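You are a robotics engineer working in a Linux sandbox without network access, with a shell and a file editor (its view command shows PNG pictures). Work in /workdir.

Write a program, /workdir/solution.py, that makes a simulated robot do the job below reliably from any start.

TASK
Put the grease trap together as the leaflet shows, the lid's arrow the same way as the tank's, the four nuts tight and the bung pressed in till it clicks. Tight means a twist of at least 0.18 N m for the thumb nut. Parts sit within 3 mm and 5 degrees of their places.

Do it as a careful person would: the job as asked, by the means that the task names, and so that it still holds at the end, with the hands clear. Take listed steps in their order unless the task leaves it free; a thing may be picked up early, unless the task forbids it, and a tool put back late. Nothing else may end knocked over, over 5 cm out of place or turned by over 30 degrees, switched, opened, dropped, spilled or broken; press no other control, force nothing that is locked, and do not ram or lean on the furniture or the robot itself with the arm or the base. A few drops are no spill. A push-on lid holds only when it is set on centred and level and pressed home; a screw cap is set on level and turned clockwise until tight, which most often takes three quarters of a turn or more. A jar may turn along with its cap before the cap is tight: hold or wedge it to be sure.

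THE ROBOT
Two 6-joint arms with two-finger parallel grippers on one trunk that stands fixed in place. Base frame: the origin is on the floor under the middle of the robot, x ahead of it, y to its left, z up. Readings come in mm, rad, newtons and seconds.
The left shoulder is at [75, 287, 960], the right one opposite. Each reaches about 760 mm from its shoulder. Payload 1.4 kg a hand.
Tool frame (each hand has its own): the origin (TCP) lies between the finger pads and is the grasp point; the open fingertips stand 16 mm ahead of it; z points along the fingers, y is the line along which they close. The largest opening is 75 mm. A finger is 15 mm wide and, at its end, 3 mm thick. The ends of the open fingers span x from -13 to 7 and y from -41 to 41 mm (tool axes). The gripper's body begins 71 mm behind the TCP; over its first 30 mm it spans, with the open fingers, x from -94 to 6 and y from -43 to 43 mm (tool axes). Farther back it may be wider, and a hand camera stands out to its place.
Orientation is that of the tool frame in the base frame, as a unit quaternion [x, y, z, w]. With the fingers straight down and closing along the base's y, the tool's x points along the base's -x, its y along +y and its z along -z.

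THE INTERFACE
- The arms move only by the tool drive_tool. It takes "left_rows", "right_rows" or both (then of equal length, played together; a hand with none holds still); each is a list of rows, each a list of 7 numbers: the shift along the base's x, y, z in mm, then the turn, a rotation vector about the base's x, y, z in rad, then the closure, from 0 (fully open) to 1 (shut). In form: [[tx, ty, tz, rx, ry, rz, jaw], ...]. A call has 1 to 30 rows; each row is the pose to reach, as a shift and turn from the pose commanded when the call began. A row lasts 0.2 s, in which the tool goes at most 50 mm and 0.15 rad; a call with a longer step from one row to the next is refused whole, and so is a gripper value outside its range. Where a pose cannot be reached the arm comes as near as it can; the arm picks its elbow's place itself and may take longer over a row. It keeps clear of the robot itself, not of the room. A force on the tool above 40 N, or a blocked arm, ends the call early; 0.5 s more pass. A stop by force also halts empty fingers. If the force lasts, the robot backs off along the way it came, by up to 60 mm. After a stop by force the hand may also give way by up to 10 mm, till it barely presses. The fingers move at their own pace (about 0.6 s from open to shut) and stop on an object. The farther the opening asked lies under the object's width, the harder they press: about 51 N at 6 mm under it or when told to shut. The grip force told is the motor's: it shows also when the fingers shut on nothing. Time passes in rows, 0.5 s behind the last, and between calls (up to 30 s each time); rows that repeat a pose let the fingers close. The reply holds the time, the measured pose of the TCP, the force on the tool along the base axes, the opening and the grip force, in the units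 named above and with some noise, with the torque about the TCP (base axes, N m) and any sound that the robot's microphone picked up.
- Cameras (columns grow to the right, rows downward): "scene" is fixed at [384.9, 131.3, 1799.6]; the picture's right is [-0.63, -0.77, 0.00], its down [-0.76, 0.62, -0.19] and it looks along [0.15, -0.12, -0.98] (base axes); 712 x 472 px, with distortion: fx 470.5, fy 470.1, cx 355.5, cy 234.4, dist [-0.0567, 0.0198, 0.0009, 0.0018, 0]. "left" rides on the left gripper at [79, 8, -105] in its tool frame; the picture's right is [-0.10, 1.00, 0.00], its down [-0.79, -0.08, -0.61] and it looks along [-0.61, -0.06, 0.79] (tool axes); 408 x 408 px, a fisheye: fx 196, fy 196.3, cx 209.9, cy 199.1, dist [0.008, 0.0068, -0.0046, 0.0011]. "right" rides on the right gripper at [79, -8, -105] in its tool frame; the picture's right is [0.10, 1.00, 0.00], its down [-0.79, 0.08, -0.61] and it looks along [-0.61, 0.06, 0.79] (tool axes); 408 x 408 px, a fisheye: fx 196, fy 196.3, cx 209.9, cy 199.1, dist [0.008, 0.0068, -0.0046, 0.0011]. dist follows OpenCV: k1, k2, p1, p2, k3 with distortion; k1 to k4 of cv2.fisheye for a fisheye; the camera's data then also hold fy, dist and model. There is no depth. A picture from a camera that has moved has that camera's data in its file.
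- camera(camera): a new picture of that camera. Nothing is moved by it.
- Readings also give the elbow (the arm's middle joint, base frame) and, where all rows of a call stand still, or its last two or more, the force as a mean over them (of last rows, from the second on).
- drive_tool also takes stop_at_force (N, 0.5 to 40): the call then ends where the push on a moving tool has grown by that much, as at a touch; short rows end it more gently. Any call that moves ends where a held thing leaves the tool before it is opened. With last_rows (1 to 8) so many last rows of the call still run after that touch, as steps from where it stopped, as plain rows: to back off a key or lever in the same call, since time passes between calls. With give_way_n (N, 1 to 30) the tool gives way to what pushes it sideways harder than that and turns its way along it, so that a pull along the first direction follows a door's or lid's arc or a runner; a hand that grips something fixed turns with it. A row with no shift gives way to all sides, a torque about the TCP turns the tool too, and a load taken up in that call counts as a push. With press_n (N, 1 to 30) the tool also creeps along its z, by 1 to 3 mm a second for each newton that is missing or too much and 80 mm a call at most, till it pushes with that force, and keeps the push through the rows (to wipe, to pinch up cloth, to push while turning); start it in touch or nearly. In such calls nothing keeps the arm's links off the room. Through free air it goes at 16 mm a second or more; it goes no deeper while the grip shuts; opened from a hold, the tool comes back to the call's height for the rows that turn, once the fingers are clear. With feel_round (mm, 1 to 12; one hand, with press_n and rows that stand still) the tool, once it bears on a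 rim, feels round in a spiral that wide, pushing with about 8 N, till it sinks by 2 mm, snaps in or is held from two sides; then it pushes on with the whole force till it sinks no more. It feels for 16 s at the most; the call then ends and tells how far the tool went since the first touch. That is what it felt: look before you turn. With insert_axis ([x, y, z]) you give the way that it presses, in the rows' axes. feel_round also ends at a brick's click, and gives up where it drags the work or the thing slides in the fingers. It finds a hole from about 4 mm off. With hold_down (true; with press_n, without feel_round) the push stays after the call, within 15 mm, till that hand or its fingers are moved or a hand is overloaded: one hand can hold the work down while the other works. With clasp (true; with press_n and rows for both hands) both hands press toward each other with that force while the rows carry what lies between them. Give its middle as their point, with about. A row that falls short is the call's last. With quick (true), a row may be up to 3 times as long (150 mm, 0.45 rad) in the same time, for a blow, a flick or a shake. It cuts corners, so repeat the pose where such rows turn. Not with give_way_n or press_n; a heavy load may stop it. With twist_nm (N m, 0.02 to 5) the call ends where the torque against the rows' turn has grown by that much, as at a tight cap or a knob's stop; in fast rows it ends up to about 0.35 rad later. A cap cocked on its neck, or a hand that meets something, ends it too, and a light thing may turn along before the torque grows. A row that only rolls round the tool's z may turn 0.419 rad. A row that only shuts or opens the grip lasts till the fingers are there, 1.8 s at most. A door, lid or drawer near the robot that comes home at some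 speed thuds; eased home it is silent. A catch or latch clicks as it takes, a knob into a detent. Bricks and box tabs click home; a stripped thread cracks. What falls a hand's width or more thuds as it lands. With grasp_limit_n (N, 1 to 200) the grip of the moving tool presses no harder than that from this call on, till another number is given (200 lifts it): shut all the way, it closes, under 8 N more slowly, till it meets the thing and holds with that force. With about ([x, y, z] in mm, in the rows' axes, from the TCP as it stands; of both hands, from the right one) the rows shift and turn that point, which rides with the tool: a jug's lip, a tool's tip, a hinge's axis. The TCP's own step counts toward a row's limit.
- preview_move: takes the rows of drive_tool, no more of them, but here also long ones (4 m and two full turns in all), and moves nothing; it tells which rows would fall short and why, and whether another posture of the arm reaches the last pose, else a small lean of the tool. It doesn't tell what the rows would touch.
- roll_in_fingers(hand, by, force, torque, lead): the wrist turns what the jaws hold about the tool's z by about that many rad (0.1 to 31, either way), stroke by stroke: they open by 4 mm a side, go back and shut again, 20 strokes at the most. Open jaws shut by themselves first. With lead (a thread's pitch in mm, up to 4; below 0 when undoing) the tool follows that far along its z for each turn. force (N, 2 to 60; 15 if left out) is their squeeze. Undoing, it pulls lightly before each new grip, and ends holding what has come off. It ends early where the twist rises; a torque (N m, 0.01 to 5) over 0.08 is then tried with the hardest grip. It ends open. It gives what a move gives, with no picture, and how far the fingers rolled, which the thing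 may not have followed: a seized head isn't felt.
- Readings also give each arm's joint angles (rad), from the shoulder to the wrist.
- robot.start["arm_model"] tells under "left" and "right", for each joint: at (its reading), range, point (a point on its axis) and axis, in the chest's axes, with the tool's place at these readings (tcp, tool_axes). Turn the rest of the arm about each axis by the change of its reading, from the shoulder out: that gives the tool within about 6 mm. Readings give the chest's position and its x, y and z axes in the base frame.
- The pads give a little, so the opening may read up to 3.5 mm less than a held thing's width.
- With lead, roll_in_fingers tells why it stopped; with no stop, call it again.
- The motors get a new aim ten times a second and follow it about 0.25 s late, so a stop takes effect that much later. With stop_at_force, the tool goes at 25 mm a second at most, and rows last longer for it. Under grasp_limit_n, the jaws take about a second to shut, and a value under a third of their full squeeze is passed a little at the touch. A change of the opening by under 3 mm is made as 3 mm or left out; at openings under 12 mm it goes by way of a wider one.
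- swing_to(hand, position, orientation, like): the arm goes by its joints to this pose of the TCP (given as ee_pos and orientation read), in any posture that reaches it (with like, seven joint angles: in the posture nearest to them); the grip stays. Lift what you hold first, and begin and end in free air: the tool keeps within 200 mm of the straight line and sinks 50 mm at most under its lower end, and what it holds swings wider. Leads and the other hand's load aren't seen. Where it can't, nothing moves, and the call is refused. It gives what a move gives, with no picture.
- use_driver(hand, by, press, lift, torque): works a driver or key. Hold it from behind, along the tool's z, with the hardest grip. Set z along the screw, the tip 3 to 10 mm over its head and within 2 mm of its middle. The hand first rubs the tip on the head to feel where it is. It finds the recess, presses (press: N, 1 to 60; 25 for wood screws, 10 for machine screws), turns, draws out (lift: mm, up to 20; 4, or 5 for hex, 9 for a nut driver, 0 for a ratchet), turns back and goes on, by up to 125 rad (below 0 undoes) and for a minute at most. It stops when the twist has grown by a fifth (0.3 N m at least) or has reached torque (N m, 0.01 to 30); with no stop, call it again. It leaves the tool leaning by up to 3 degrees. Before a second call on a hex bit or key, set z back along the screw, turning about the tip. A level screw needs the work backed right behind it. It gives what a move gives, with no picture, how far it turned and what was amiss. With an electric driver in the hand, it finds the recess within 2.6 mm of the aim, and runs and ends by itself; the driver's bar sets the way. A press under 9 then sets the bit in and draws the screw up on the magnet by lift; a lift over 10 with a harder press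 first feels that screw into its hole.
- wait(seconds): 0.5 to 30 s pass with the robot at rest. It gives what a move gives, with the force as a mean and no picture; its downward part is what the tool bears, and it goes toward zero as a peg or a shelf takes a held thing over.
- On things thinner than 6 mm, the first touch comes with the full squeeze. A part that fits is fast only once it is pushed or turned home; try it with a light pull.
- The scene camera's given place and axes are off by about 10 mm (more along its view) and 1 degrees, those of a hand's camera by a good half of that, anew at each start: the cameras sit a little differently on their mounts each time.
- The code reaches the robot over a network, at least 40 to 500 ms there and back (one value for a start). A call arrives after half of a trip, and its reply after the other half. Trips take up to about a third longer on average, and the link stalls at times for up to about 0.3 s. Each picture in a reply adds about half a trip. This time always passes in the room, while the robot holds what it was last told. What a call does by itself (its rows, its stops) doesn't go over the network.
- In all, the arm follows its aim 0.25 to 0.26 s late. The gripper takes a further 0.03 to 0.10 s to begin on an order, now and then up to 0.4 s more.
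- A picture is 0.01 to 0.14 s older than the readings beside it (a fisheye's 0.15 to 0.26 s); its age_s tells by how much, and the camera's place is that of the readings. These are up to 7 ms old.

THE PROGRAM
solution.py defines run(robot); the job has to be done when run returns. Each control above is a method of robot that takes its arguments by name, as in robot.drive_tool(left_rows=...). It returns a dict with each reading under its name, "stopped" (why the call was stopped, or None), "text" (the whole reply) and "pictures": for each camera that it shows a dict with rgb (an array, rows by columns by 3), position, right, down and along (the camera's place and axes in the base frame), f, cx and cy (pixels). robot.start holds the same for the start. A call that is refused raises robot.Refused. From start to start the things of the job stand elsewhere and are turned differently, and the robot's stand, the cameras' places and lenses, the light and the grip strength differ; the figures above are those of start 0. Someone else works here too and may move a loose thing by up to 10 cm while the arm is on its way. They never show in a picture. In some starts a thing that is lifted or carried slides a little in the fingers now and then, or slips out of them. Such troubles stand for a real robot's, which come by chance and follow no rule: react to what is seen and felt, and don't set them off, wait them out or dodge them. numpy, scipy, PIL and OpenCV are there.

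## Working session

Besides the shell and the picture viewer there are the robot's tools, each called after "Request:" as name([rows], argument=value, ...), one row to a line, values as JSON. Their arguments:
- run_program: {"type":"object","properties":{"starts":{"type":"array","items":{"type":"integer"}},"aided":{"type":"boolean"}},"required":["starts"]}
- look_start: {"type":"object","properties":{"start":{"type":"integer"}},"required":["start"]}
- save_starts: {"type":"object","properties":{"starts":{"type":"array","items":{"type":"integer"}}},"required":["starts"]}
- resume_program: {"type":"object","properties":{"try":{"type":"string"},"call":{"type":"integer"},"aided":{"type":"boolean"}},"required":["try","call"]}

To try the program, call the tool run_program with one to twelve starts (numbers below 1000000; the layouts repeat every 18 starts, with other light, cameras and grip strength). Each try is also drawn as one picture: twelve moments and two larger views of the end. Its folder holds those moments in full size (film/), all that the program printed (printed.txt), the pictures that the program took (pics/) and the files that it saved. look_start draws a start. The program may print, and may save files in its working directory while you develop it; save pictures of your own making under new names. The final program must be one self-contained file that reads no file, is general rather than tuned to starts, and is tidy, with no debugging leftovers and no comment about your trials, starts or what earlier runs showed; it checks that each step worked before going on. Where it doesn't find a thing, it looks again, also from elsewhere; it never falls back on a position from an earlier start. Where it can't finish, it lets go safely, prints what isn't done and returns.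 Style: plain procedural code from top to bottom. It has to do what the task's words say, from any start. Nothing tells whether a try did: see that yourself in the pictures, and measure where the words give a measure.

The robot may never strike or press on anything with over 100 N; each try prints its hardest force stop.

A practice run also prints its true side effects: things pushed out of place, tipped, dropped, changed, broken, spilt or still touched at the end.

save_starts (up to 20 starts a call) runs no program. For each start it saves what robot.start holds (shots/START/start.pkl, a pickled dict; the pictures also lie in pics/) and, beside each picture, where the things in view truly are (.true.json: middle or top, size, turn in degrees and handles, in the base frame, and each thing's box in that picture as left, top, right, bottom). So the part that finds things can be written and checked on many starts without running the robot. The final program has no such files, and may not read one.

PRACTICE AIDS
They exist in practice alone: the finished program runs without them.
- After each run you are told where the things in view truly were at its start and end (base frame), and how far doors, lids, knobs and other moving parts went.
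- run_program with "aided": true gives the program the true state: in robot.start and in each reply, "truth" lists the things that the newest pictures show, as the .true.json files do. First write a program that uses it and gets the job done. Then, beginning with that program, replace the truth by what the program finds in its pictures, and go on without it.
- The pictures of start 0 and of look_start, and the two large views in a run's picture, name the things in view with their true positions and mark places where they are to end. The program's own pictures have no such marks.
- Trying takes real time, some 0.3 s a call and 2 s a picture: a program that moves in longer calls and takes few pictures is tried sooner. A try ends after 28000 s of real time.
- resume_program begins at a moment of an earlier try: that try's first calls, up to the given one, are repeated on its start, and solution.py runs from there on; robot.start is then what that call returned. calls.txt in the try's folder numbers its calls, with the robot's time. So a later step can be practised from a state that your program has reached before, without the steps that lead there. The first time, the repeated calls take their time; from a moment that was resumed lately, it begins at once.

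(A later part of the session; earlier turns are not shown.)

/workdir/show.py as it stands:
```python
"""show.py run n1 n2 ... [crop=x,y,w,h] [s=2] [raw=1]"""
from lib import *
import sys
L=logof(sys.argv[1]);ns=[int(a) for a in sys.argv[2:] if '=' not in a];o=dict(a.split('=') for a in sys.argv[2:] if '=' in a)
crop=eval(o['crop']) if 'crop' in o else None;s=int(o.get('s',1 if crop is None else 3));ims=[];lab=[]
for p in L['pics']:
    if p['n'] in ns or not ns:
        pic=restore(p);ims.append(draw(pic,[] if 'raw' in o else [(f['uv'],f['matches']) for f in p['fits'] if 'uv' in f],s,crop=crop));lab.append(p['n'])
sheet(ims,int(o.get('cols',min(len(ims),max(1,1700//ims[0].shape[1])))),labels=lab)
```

```bash
cd /workdir; cat > s45.py <<'EOF'
"""every SLID: scores and the belief's error before and after"""
import re,glob,sys,numpy as np
np.set_printoptions(precision=1,suppress=True,linewidth=220)
num=lambda s:np.array([float(x) for x in re.findall(r'-?\d+\.?\d*',s)])
for f in sorted(glob.glob('runs/0[3-9][0-9]_*/dev.txt')):
    if int(f[5:8])<int(sys.argv[1]): continue
    L=open(f).read().split('\n');last={}
    for i,l in enumerate(L):
        m=re.match(r'\[(\d+)\]\s+truth (\w+)( \d)? (\[.*?\]) yaw (\S+) tilt (\S+) \| belief (\[.*?\]) yaw (\S+) tilt (\S+)',l)
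        if m:
            e=np.r_[num(m[7])-num(m[4]),float(m[9])-float(m[6])]
            back=[x for x in L[max(i-4,0):i] if x.startswith('[%s]'%m[1])]
            if any('SLID' in x for x in back):
                ld=[x for x in back if ' load ' in x][-1];v=num(ld.split('(',1)[1])
                if len(v)==18: print(f[5:-8],m[1],m[2],'gain %.1f'%(v[11]-v[2]),'match %.2f %.2f'%(v[1],v[10]),'step',v[12:],'err before',last.get(m[2]),'after',e)
            last[m[2]]=e
EOF
python3 s45.py 33 | grep -v "038.*bung" | cut -c1-200
```

```text
034_start6 112 screen gain 2.7 match 0.80 0.83 step [ 0.3 -3.3 -4.9 -2.1 -0.3  0.3] err before [0.2 0.2 5.1 1.4] after [ 0.3 -1.7  0.8 -0.4]
034_start6 117 screen gain 4.3 match 0.76 0.83 step [-0.   3.9  3.   2.7  0.1  0. ] err before [ 0.3 -1.7  0.8 -0.4] after [-0.1  0.2  3.8  1.5]
034_start6 230 strainer gain 7.2 match 0.77 0.81 step [ 2.9 -0.3  2.5  0.  -2.7 -0.1] err before [0.2 1.8 0.9 0. ] after [-0.9  2.3  2.9  1.1]
034_start6 235 strainer gain 11.3 match 0.79 0.79 step [ 2.6 -0.3  0.7 -0.1 -1.5 -0.1] err before [-0.9  2.3  2.9  1.1] after [0.3 3.7 3.7 1.7]
034_start6 240 strainer gain 14.0 match 0.78 0.80 step [ 1.1 -0.3  0.9 -0.1 -1.2 -0.1] err before [0.3 3.7 3.7 1.7] after [-0.3  2.8  4.3  0.7]
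034_start6 245 strainer gain 29.3 match 0.81 0.83 step [-3.  -0.  -2.1 -0.   1.6 -0. ] err before [-0.3  2.8  4.3  0.7] after [-0.4  0.8  2.3 -1.4]
034_start6 268 pipe gain 2.4 match 0.88 0.89 step [-1.8 -0.5  0.1 -0.3  0.5 -0. ] err before [-0.6 -2.9  1.1 -0.4] after [-0.2 -1.7  1.   0.9]
035_start1 90 weir gain 14.1 match 0.78 0.87 step [-0.4 -2.6 -4.2 -2.6  0.1  0.4] err before [0.2 2.  2.6 0.2] after [0.6 2.6 1.6 0.8]
035_start1 99 weir gain 2.3 match 0.86 0.87 step [-0.2 -1.3 -1.9 -1.5  0.1  0.2] err before [-0.1  2.3  2.   0.3] after [0.6 4.4 5.2 3.4]
035_start1 104 weir gain 12.3 match 0.86 0.86 step [-0.1 -3.5 -3.7 -3.4  0.   0.2] err before [0.6 4.4 5.2 3.4] after [-0.3  4.2  0.7  0.5]
035_start1 136 strainer gain 8.3 match 0.72 0.73 step [ 0.5  0.1  1.9 -0.1 -0.5 -0.4] err before [-0.6  0.  -0.2 -0.2] after [ 0.1  0.3  2.1 -0.5]
035_start1 183 strainer gain 12.6 match 0.71 0.74 step [-0.3 -3.4 -6.3 -0.3 -0.2  0.2] err before [0.  0.  0.9 1.3] after [ 3.  -0.7 -4.9 -0.5]
035_start1 188 strainer gain 2.3 match 0.71 0.71 step [-0.2  7.4  0.1  4.7 -0.   0.1] err before [ 3.1  0.  -4.6 -1.5] after [-0.3 -0.2 -4.9  2.7]
035_start1 193 strainer gain 15.2 match 0.60 0.72 step [-0.3 -7.8  0.3 -4.8 -0.   0. ] err before [-0.3 -0.2 -4.9  2.7] after [ 4.2 -0.4 -4.9  1.3]
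035_start1 197 strainer gain 2.1 match 0.71 0.73 step [-0.1  1.3  0.4  0.7 -0.1  0.1] err before [ 4.2 -0.4 -4.9  1.3] after [ 2.6 -0.7 -4.6 -0.7]
035_start1 199 strainer gain 4.8 match 0.72 0.75 step [ 0.1  2.6  0.6  1.5 -0.1  0. ] err before [ 2.6 -0.7 -4.6 -0.7] after [ 1.2 -0.3 -4.1  0.6]
035_start1 228 pipe gain 2.2 match 0.78 0.83 step [-3.7  0.   0.6  0.1  0.7  0. ] err before [ 1.  -0.5  0.9 -0.8] after [-2.2 -0.2  1.6 -0.1]
035_start1 257 pipe gain 2.3 match 0.82 0.84 step [-1.8  0.1  0.2 -0.   0.4  0. ] err before [-2.  -0.4  1.6 -1. ] after [-3.4  0.1  1.6 -1.5]
035_start1 264 pipe gain 3.3 match 0.87 0.88 step [ 4.9 -0.  -0.6  0.  -1.   0. ] err before [-3.6 -0.7  0.9 -1.9] after [ 0.5 -0.3  0.7 -0.6]
035_start1 266 pipe gain 3.1 match 0.80 0.82 step [-3.4  0.1  0.5  0.   0.7  0. ] err before [ 0.5 -0.3  0.7 -0.6] after [-2.6  0.2  1.5  0.1]
035_start1 332 nut gain 1.8 match 0.85 0.88 step [-1.7 -0.4  1.1 -0.6  2.8 -0. ] err before [-1.1  0.3 -1.1  0.5] after [-0.8  0.7  0.3  2.7]
035_start1 431 nut gain 4.4 match 0.66 0.80 step [-1.5 -1.3  0.9  0.2 -0.3 -0. ] err before [ 2.   2.2 -0.5 -0.5] after [-0.9 -0.8  1.2  0.2]
035_start6 84 screen gain 1.6 match 0.69 0.77 step [-0.3  5.8  4.3  4.2  0.3 -0.3] err before [ 0.6 -0.8 -0.1 -1.2] after [0.4 1.1 4.5 3.6]
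035_start6 89 screen gain 1.9 match 0.81 0.81 step [-0.2 -1.4 -1.6 -1.4  0.1 -0.2] err before [0.4 1.1 4.5 3.6] after [0.4 1.3 2.7 2.4]
035_start6 344 nut gain 1.6 match 0.57 0.63 step [-0.2  0.1  0.7  1.1 -1.1 -0. ] err before [-0.4  1.2  1.5  0.1] after [-2.  -1.3  1.6  1.1]
036_start0 215 pipe gain 2.3 match 0.82 0.82 step [-2.5 -1.6  0.9 -1.5  2.   0.1] err before [ 0.8 -0.2  1.1  0.4] after [-1.2 -0.7  1.4  1.4]
036_start14 40 screen gain 2.3 match 0.76 0.79 step [ 0.2  4.1  2.3  2.9 -0.   0.1] err before [ 2.7 -1.7 -0.1  0.2] after [ 2.   1.7 -0.8  2.5]
036_start14 66 screen gain 4.9 match 0.84 0.85 step [ 0.  -2.1  0.6 -1.8  0.   0.1] err before [0.5 3.3 0.  3.6] after [0.9 3.5 1.4 2.5]
036_start14 150 weir gain 3.2 match 0.87 0.88 step [-0.5 -1.6  0.5 -2.3  0.3  0.4] err before [ 1.6 -0.6  0.2  0.3] after [ 0.3  0.   1.3 -2.1]
037_start0 269 pipe gain 3.3 match 0.79 0.81 step [-1.9 -0.8  0.6 -1.1  1.8  0. ] err before [ 1.4 -0.6  1.4 -0.1] after [ 0.4 -0.4  2.6  1. ]
037_start0 764 nut gain 2.4 match 0.76 0.83 step [ 0.4  0.2 -1.5  1.1 -3.5 -0. ] err before [-2.5  1.4 -1.3  0.4] after [-2.6 -1.6 -2.4  3.1]
037_start14 97 weir gain 2.4 match 0.86 0.87 step [-0.7 -2.3  0.2 -2.9  0.3  0.6] err before [ 1.9 -2.1  0.  -0.3] after [ 0.  -0.5  0.7 -2.7]
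037_start14 225 lid gain 71.1 match 0.42 0.88 step [  5.4  -0.1  -0.2   0.  -15.9  -0.2] err before [-1.1  0.7  1.4  0.1] after [-0.6 -0.9  1.6  0.2]
037_start14 234 lid gain 74.4 match 0.46 0.86 step [-2.1 -0.1  0.6 -0.2  5.7 -0.1] err before [ 1.5 -0.7  1.   0.9] after [ 0.5  0.1  1.5 -0.3]
037_start14 301 lid gain 11.8 match 0.87 0.87 step [-0.6  0.2  0.3  0.2  1.3 -0.1] err before [ 0.8 -0.7  1.1  1.6] after [ 0.7 -0.4  0.2 -0.6]
038_start14 111 weir gain 5.6 match 0.88 0.88 step [-0.6 -1.3  1.8 -2.1  0.3  0.4] err before [ 0.8  0.  -1.   0. ] after [ 0.6  0.2  0.6 -1.9]
038_start6 501 nut gain 1.6 match 0.83 0.83 step [ 0.2 -0.3  0.1  1.4  0.3  0. ] err before [-0.7  0.6  0.6  0.4] after [-0.4  0.   0.6  1.3]
038_start6 693 nut gain 1.9 match 0.86 0.89 step [-0.9 -0.5  0.5 -1.2  2.3  0. ] err before [-0.5 -0.5 -1.9  0. ] after [-0.3 -1.5 -1.2  1.7]
038_start6 716 nut gain 1.6 match 0.88 0.89 step [-1.2 -0.8  1.  -1.7  3.  -0. ] err before [-1.2 -0.4 -0.1 -2.1] after [-1.   0.   0.1  3. ]
038_start6 832 nut gain 2.3 match 0.76 0.83 step [-0.6 -1.3  0.5 -0.7  0.  -0. ] err before [-0.7  0.8 -1.   0.4] after [-1.3  0.3 -0.4  0.2]
038_start6 837 nut gain 2.9 match 0.71 0.78 step [-0.4 -1.3  0.6  1.  -0.3 -0. ] err before [ 0.   0.8 -0.3 -0.5] after [ 0.2 -0.2  0.1  0.8]
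039_start112 92 weir gain 9.5 match 0.86 0.89 step [-0.2  0.2 -3.1 -0.2  0.2  0.2] err before [0.7 3.6 0.1 0.5] after [ 1.1  3.4 -0.6 -0.1]
039_start112 129 strainer gain 8.4 match 0.74 0.77 step [ 1.2 -0.2  0.9 -0.1 -1.   0. ] err before [ 1.5 -0.7 -0.1  0.8] after [ 0.   0.6  1.2 -0.3]
039_start112 418 nut gain 1.7 match 0.74 0.78 step [-1.7 -1.5  1.  -0.9  0.9 -0. ] err before [-1.8 -0.6 -0.1  0.2] after [-0.8 -1.9  1.6  1.2]
039_start112 525 nut gain 1.9 match 0.88 0.89 step [-0.6 -0.2  0.  -0.5  2.2 -0. ] err before [ 0.4 -0.4 -0.6  0.3] after [ 0.1 -0.3 -1.6  2. ]
039_start113 63 screen gain 6.5 match 0.75 0.77 step [-0.2 -1.7 -6.5 -1.6  0.1  0.2] err before [0.9 1.  0.4 0.6] after [ 0.4 -1.3  4.9 -1.1]
039_start113 70 screen gain 3.0 match 0.78 0.80 step [-0.4  0.5 -4.4 -0.6  0.1  0.1] err before [ 0.9 -1.   4.6 -1.4] after [ 0.3 -0.2  0.3 -2.3]
039_start113 187 strainer gain 2.2 match 0.84 0.86 step [ 1.4 -0.1 -0.3  0.2 -1.1  0.6] err before [0.5 0.8 1.6 0.3] after [0.6 2.  0.6 1.2]
039_start113 249 pipe gain 14.0 match 0.67 0.83 step [-0.7 -0.4 -9.4 -0.4  0.5  0. ] err before [1.1 1.9 0.8 0.1] after [ 1.6  1.9  1.  -0.1]
039_start113 564 nut gain 9.6 match 0.79 0.80 step [ 0.  -0.  -2.   0.3  0.1 -0. ] err before [-1.3  0.7  0.1  0.2] after [ 1.1 -1.4  0.7  0.5]
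039_start113 811 nut gain 1.5 match 0.89 0.90 step [ 0.3 -1.3  1.   0.1 -0.  -0. ] err before [-0.7 -0.6 -1.7 -0.1] after [-0.3  0.2 -0.6  0.3]
039_start116 92 weir gain 2.7 match 0.80 0.81 step [-0.4  1.8  2.3  1.1  0.3  0.3] err before [ 1.4  0.5 -1.5  0.6] after [-0.1  1.2  3.   0.7]
039_start119 23 screen gain 1.6 match 0.83 0.83 step [ 0.  -4.6 -4.9 -3.3 -0.2  0.1] err before [0.  1.1 1.  0.2] after [ 0.2 -0.5 -4.  -2.8]
039_start119 28 screen gain 3.9 match 0.78 0.79 step [-0.1 -1.7 -1.6 -1.2 -0.  -0. ] err before [ 0.2 -0.5 -4.  -2.8] after [ 0.5 -0.4 -5.8 -4.2]
039_start119 33 screen gain 5.6 match 0.75 0.79 step [ 0.1  2.1  1.8  1.5 -0.1  0. ] err before [ 0.5 -0.4 -5.8 -4.2] after [ 0.3  0.7 -3.9 -3. ]
039_start119 173 strainer gain 4.7 match 0.77 0.78 step [ 1.4 -0.2  2.   0.1 -1.5  0. ] err before [0.1 1.2 0.5 0.5] after [0.4 1.  2.3 1.2]
039_start119 236 pipe gain 4.5 match 0.77 0.80 step [ 1.9  0.1  2.3 -0.   0.1  0. ] err before [-0.4 -1.5  0.1  0.8] after [ 1.9 -1.6  2.9 -0.8]
039_start119 309 nut gain 2.0 match 0.70 0.72 step [-0.5 -0.8  0.3 -1.1  0.8 -0. ] err before [-0.1 -1.2 -0.3  0.2] after [-0.3 -0.1 -0.4  1.2]
039_start119 411 nut gain 1.5 match 0.72 0.74 step [ 0.5 -1.4  1.2  0.6  0.1 -0. ] err before [-1.9  1.9 -1.3  0.4] after [ 0.2 -0.2  0.3  0.2]
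039_start119 636 nut gain 2.7 match 0.88 0.90 step [-1.6 -1.6  2.2 -1.7  1.9 -0. ] err before [-0.5 -1.6 -1.4 -0.7] after [-1.2 -1.4  1.1  3. ]
039_start119 754 bung gain 1.7 match 0.86 0.87 step [ 0.7  0.3  1.  -0.3  1.4 -0. ] err before [0.1 0.4 1.8 0.2] after [1.1 0.9 2.1 1.5]
039_start119 766 bung gain 1.5 match 0.88 0.87 step [ 0.6  0.5  2.1 -0.2  1.3  0. ] err before [ 0.9 -0.3  2.1 -0.7] after [1.5 0.3 3.8 0.2]
039_start119 846 bung gain 1.7 match 0.79 0.86 step [-1.1  1.3 -4.2 -2.6 -1.5 -0. ] err before [0.5 0.6 0.6 0.3] after [-2.1 -0.9 -2.9  2.8]
039_start119 849 bung gain 1.7 match 0.79 0.82 step [ 0.  -0.2  0.3  2.6  1.5 -0. ] err before [-2.1 -0.9 -2.9  2.8] after [-2.7  0.8 -2.5 -0.5]
039_start119 851 bung gain 1.7 match 0.82 0.83 step [ 1.1 -1.5  3.4  1.5  0.9 -0. ] err before [-2.7  0.8 -2.5 -0.5] after [-0.4 -0.7  1.2  1.2]
039_start122 529 nut gain 1.7 match 0.85 0.86 step [-1.4 -0.8  0.7 -0.5  1.  -0. ] err before [ 0.2  0.4 -0.1  0.1] after [-1.1  0.2  1.1  0.7]
039_start122 553 nut gain 1.8 match 0.81 0.82 step [-1.2 -0.3  0.7 -0.2  0.6 -0. ] err before [-0.6 -1.8  0.8 -1.3] after [-1.2 -1.6  1.4  0.9]
039_start122 658 nut gain 2.7 match 0.88 0.89 step [-0.2 -0.4 -0.3 -2.   1.2 -0. ] err before [-1.4  0.2 -0.   0.1] after [ 0.4  0.4 -1.   1.8]
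039_start122 670 nut gain 2.2 match 0.87 0.87 step [-0.7 -1.1  1.5  0.2 -0.1  0. ] err before [ 0.4  0.1 -0.5 -3.4] after [-0.2 -1.1  0.8 -2.8]
039_start122 672 nut gain 2.0 match 0.89 0.88 step [-0.3 -0.4  0.1 -1.6  1.  -0. ] err before [-0.2 -1.1  0.8 -2.8] after [-1.  -0.7  1.   2.4]
039_start122 760 bung gain 2.0 match 0.79 0.83 step [ 1.1  1.  -1.2 -1.   1.  -0.1] err before [ 0.  -1.   0.4  0.1] after [ 0.5  0.3 -0.3  1.9]
039_start122 765 bung gain 2.3 match 0.85 0.86 step [-2.5 -2.   1.5 -1.5  1.5 -0. ] err before [-0.3  0.4  0.5 -2.5] after [-0.7 -2.2  2.   0.1]
039_start125 70 screen gain 2.9 match 0.79 0.82 step [-0.3  0.4 -7.1 -0.3  0.3  0. ] err before [-1.3  1.7 29.9  0.3] after [ 0.4  2.3 -0.2  0. ]
039_start125 145 weir gain 3.1 match 0.69 0.71 step [ 0.3  7.8  4.8  6.8  0.1 -0.3] err before [1.  0.  0.9 0.1] after [-0.1  2.6  6.1  6.5]
039_start125 149 weir gain 1.5 match 0.76 0.77 step [-0.4 -1.6 -0.9 -2.4  0.2  0.3] err before [0.6 2.2 5.1 6.7] after [0.5 2.3 5.2 4.8]
039_start125 195 strainer gain 4.9 match 0.69 0.71 step [ 0.5  0.1  2.  -0.1 -0.9 -0.3] err before [-0.8  0.1 -1.   0.8] after [-1.   0.5  2.1 -0.6]
039_start125 200 strainer gain 2.5 match 0.72 0.72 step [ 0.3 -0.3 -1.3  0.1  0.7  0. ] err before [-1.2  0.7  2.3 -0.2] after [-1.1  1.7  1.5  0. ]
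039_start125 336 nut gain 3.0 match 0.78 0.81 step [-0.5 -0.6 -0.7 -1.9  2.  -0. ] err before [-0.8  1.1 -0.3  0.3] after [-0.2  0.9 -1.8  3.4]
039_start125 481 nut gain 1.8 match 0.75 0.76 step [-0.9 -1.   0.5 -1.2  1.2  0. ] err before [-0.6 -0.1 -0.4  0.3] after [-1.2 -0.9  0.3  2.4]
039_start125 491 nut gain 2.2 match 0.72 0.76 step [-2.  -1.9  0.8 -1.6  1.7  0. ] err before [ 0.5 -2.4 -0.4 -2.6] after [-1.6 -3.5  0.9  2.8]
039_start125 562 nut gain 2.2 match 0.77 0.81 step [-1.1 -1.3  0.7 -1.3  1.2  0. ] err before [-0.8 -0.1 -0.2  0.3] after [-1.5 -1.1  0.   2.6]
039_start125 565 nut gain 2.1 match 0.72 0.76 step [-1.  -0.7  0.9  0.7 -0.6  0. ] err before [-1.5 -1.1  0.   2.6] after [-1.6 -3.1  1.5 -2. ]
039_start125 603 nut gain 1.5 match 0.80 0.82 step [-1.1 -1.   0.2 -0.7  0.6 -0. ] err before [-1.4 -2.6  0.1 -1.7] after [-1.8 -3.3  1.3 -1.3]
```

```bash
cd /workdir; python3 show.py 039_start125 46 48 54 crop=90,60,240,200 s=3 cols=3; cp v/a.png v/b.png;  python3 show.py 039_start125 46 48 54 crop=90,60,240,200 s=3 cols=3 raw=1; python3 -c "
import cv2,numpy as np
cv2.imwrite('v/a.png',np.vstack([cv2.imread('v/a.png'),cv2.imread('v/b.png')]))"
```

```text
(no output)
```

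View /workdir/v/a.png

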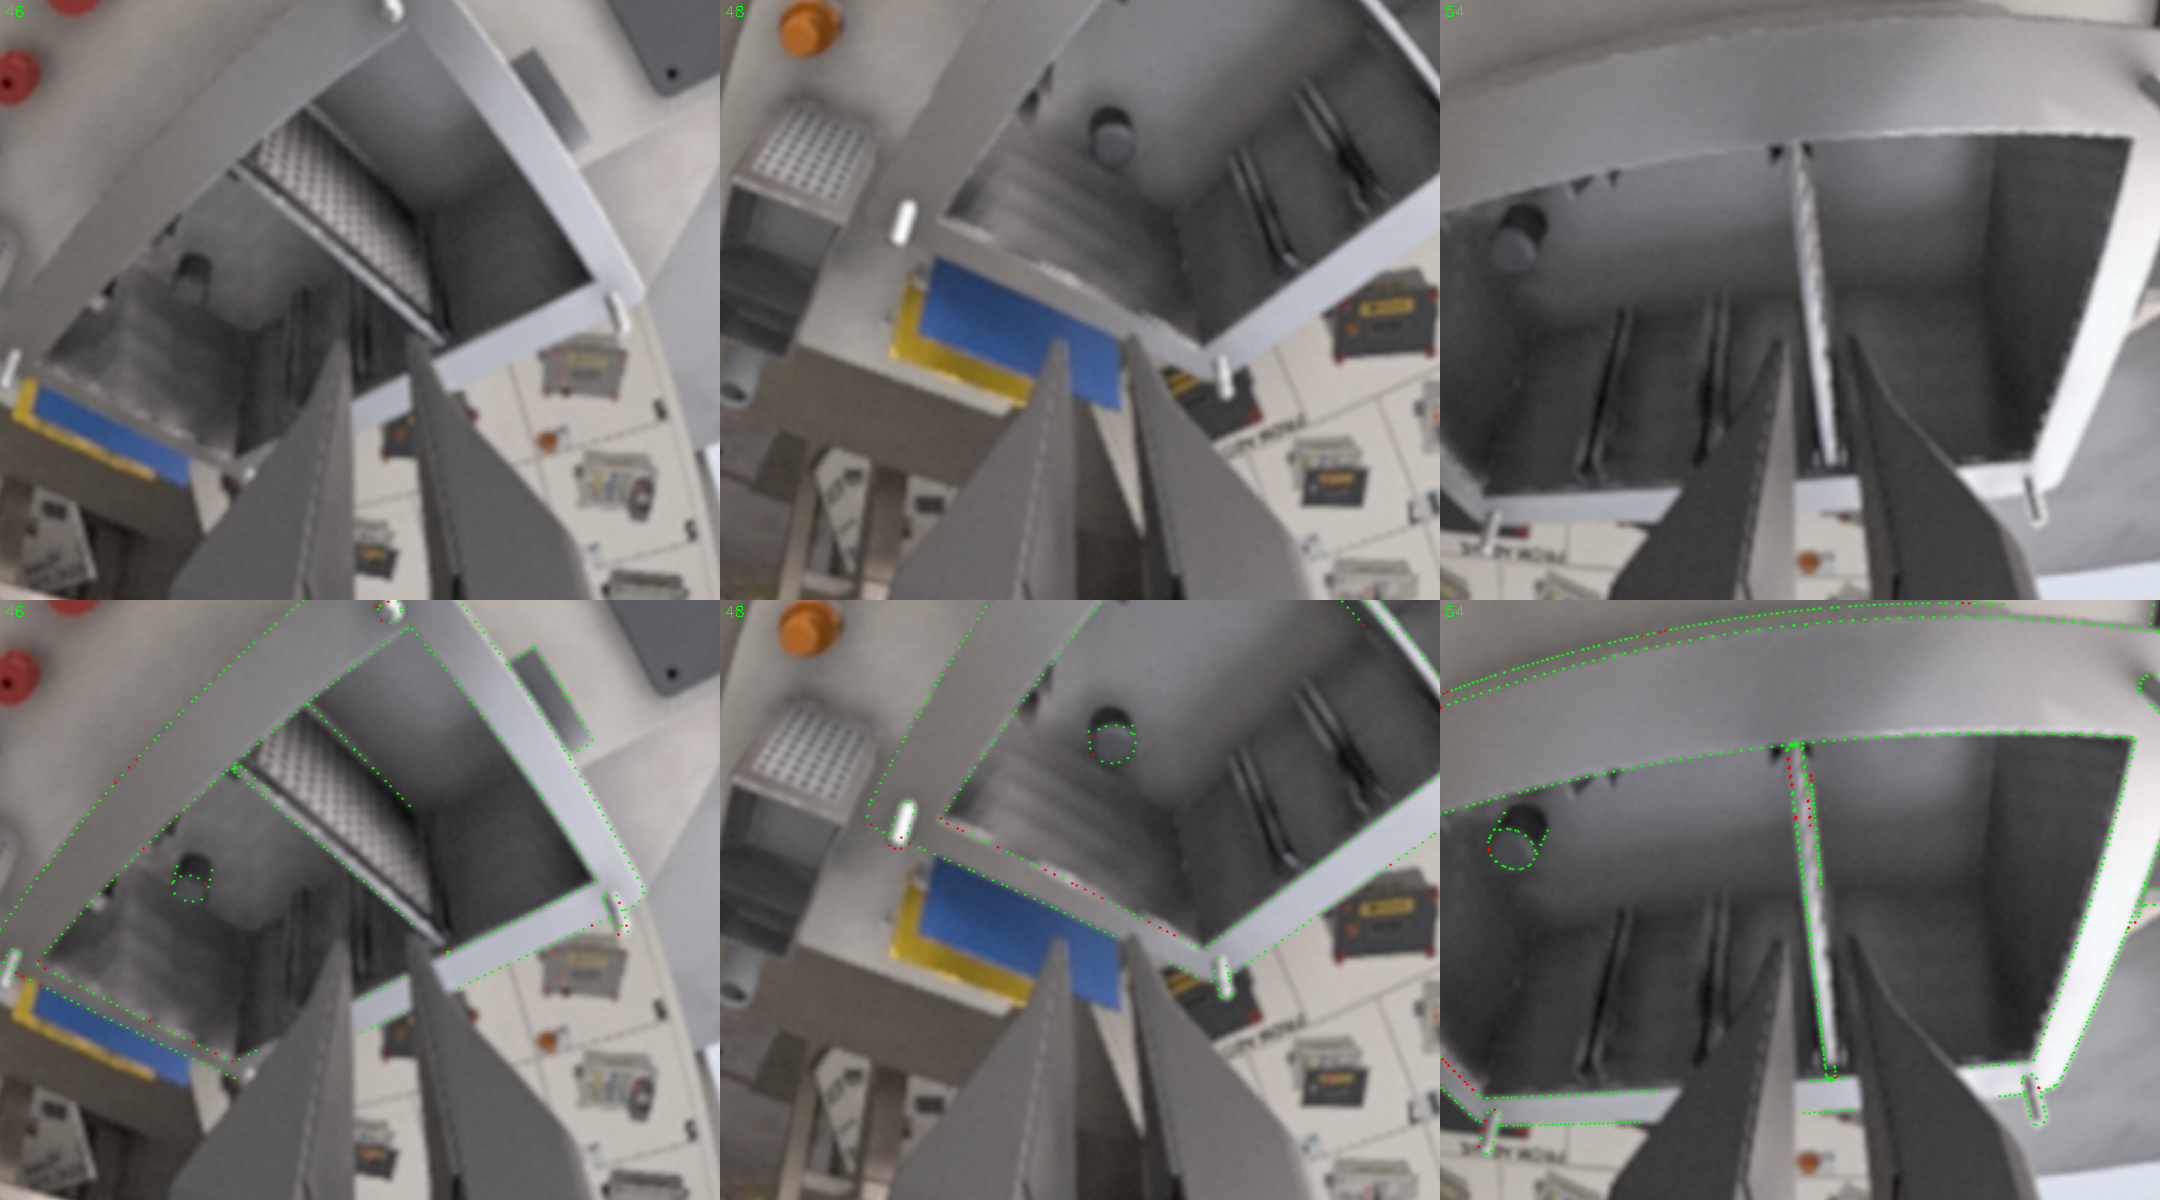

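```bash
cd /workdir; wc -l src/*; cat src/a_math.py src/b_shapes.py
```

```text
   70 src/a_math.py
  103 src/b_shapes.py
  164 src/c_vision.py
  203 src/d_things.py
  236 src/e_filter.py
  235 src/f_motion.py
  196 src/g_survey.py
  420 src/h_grip.py
  431 src/i_steps.py
 2058 total
"""Assembles the grease trap: screen, baffle, weir, strainer, pipe, lid, four thumb nuts, bung.

Lengths are in mm, angles in rad, poses are 4 x 4 matrices.  Every thing is found by fitting the
edges of its known shape to the pictures.  One Kalman filter holds the poses of the things and the
errors of the arms and cameras, so each picture also makes the next move more exact.
"""
import cv2
import numpy as np
from scipy.ndimage import gaussian_filter1d
from scipy.spatial import ConvexHull
from scipy.spatial.transform import Rotation

DEG = np.pi / 180
UP = np.array([0., 0., 1.])
RANDOM = np.random.default_rng(1)


# ---------------------------------------------------------------- poses

def rot_x(a):
    c, s = np.cos(a), np.sin(a)
    return np.array([[1, 0, 0], [0, c, -s], [0, s, c]])


def rot_y(a):
    c, s = np.cos(a), np.sin(a)
    return np.array([[c, 0, s], [0, 1, 0], [-s, 0, c]])


def rot_z(a):
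    c, s = np.cos(a), np.sin(a)
    return np.array([[c, -s, 0], [s, c, 0], [0, 0, 1]])


def pose(p=(0, 0, 0), R=np.eye(3)):
    M = np.eye(4)
    M[:3, :3], M[:3, 3] = R, p
    return M


def inverse(M):
    return pose(-M[:3, :3].T @ M[:3, 3], M[:3, :3].T)


def apply(M, points):
    return np.asarray(points, float) @ M[:3, :3].T + M[:3, 3]


def nudge(v):
    """The pose that shifts by v[:3] and turns by the rotation vector v[3:]."""
    return pose(v[:3], cv2.Rodrigues(np.array(v[3:6], float))[0])


def turn_vector(R):
    return Rotation.from_matrix(R).as_rotvec()


def between(A, B):
    """The nudge, in the axes of A, that takes A to B."""
    M = inverse(A) @ B
    return np.r_[M[:3, 3], turn_vector(M[:3, :3])]


def unit(v):
    return v / (np.linalg.norm(v, axis=-1, keepdims=True) + 1e-12)


def heading(v):
    return np.arctan2(v[1], v[0])


# ---------------------------------------------------------------- shapes
# A shape has edge samples, to be found in pictures, and convex solids, which hide and obstruct.
# Sample columns: point, tangent, normals of both faces, widths of both faces, length, kind, colour.

SHARP, SMOOTH, PRINTED = 0, 1, 2
ANY, RED, ORANGE = (0, 0, 0), (1, -.6, -.4), (.8, 0, -.8)
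YELLOW, BLUE, DARK = (.5, .5, -1), (-1, 0, 1), (-.58, -.58, -.58)


def edge(a, b, n1, n2, w1, w2, kind, colour):
    length = np.linalg.norm(b - a)
    count = int(length / 2.03) + 1
    points = a + np.outer((np.arange(count) + .5) / count, b - a)
    rest = np.r_[(b - a) / length, n1, n2, w1, w2, length / count, kind, colour]
    return np.hstack([points, np.tile(rest, (count, 1))])


def rectangle(x0, x1, y0, y1, radius=0):
    corners = []
    for k, (x, y) in enumerate([(x1 - radius, y1 - radius), (x0 + radius, y1 - radius),
                                (x0 + radius, y0 + radius), (x1 - radius, y0 + radius)]):
        for a in (k + np.linspace(0, 1, 6 if radius else 1)) * np.pi / 2:
            corners.append((x + radius * np.cos(a), y + radius * np.sin(a)))
    return np.array(corners)


def circle(radius, x=0, y=0, sides=28):
    a = np.arange(sides) * 2 * np.pi / sides
    return np.c_[x + radius * np.cos(a), y + radius * np.sin(a)]


def outline_edges(outline, z0, z1, colour=ANY, top=True, bottom=True, upright=True, rim=99):
    """Edges of an upright prism; a clockwise outline is a hole, and z0 == z1 is a printed mark."""
    ring = np.c_[outline, np.zeros(len(outline))]
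    along = np.roll(ring, -1, 0) - ring
    size = np.linalg.norm(along, axis=1)
    out = np.cross(unit(along), UP)
    rim = min(rim, np.ptp(outline, axis=0).min())
    parts = []
    for k, a in enumerate(ring):
        b = a + along[k]
        if top:
            kind = PRINTED if z0 == z1 else SHARP
            parts.append(edge(a + z1 * UP, b + z1 * UP, UP, out[k], rim, z1 - z0, kind, colour))
        if bottom and z1 > z0:
            parts.append(edge(a + z0 * UP, b + z0 * UP, -UP, out[k], rim, z1 - z0, SHARP, colour))
        if upright and z1 > z0:
            kind = SMOOTH if out[k] @ out[k - 1] > .8 else SHARP
            parts.append(edge(a + z0 * UP, a + z1 * UP, out[k - 1], out[k], size[k - 1], size[k], kind, colour))
    return np.vstack(parts)


def hull(points):
    planes = ConvexHull(points).equations
    return planes[np.unique(planes.round(4), axis=0, return_index=True)[1]]


def block(outline, z0, z1):
    return hull([(x, y, z) for x, y in outline for z in (z0, z1)])


def shape(edges=(), solids=()):
    return {"edges": np.vstack([np.zeros((0, 19)), *edges]), "solids": list(solids)}


def prism(outline, z0, z1, colour=ANY, **which):
    return shape([outline_edges(outline, z0, z1, colour, **which)],
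                 [block(outline[::2] if len(outline) > 20 else outline, z0, z1)])


def mark(outline, z, colour=ANY):
    return shape([outline_edges(outline, z, z, colour)])


def rim(outline, z0, z1, width=99):
    return shape([outline_edges(outline[::-1], z0, z1, bottom=False, upright=False, rim=width)])


def walls(x0, y0, x1, y1, z0, z1):
    """Four solids that leave the middle, 2 * x0 by 2 * y0, free."""
    return shape(solids=[block(rectangle(*r), z0, z1) for r in
                         [(x0, x1, -y1, y1), (-x1, -x0, -y1, y1), (-x1, x1, y0, y1), (-x1, x1, -y1, -y0)]])


def plate(height, colour=ANY):
    """A thin plate; its corners count several times, as they alone show its height when it is seen edge-on."""
    part = prism(rectangle(-1.5, 1.5, -60.8, 60.8), 0, height, colour)
    edges = part["edges"]
    corners = edges[abs(edges[:, 3]) > .9] * np.r_[0, np.ones(13), 2, np.ones(4)]
    return shape([edges, *[corners] * 3], part["solids"])


def placed(M, part):
    edges, R = part["edges"].copy(), M[:3, :3]
    edges[:, :12] = (edges[:, :12].reshape(-1, 3) @ R.T).reshape(-1, 12)
    edges[:, :3] += M[:3, 3]
    return shape([edges], [planes @ inverse(M) for planes in part["solids"]])


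def joined(*parts):
    return shape([p["edges"] for p in parts], [s for p in parts for s in p["solids"]])
```

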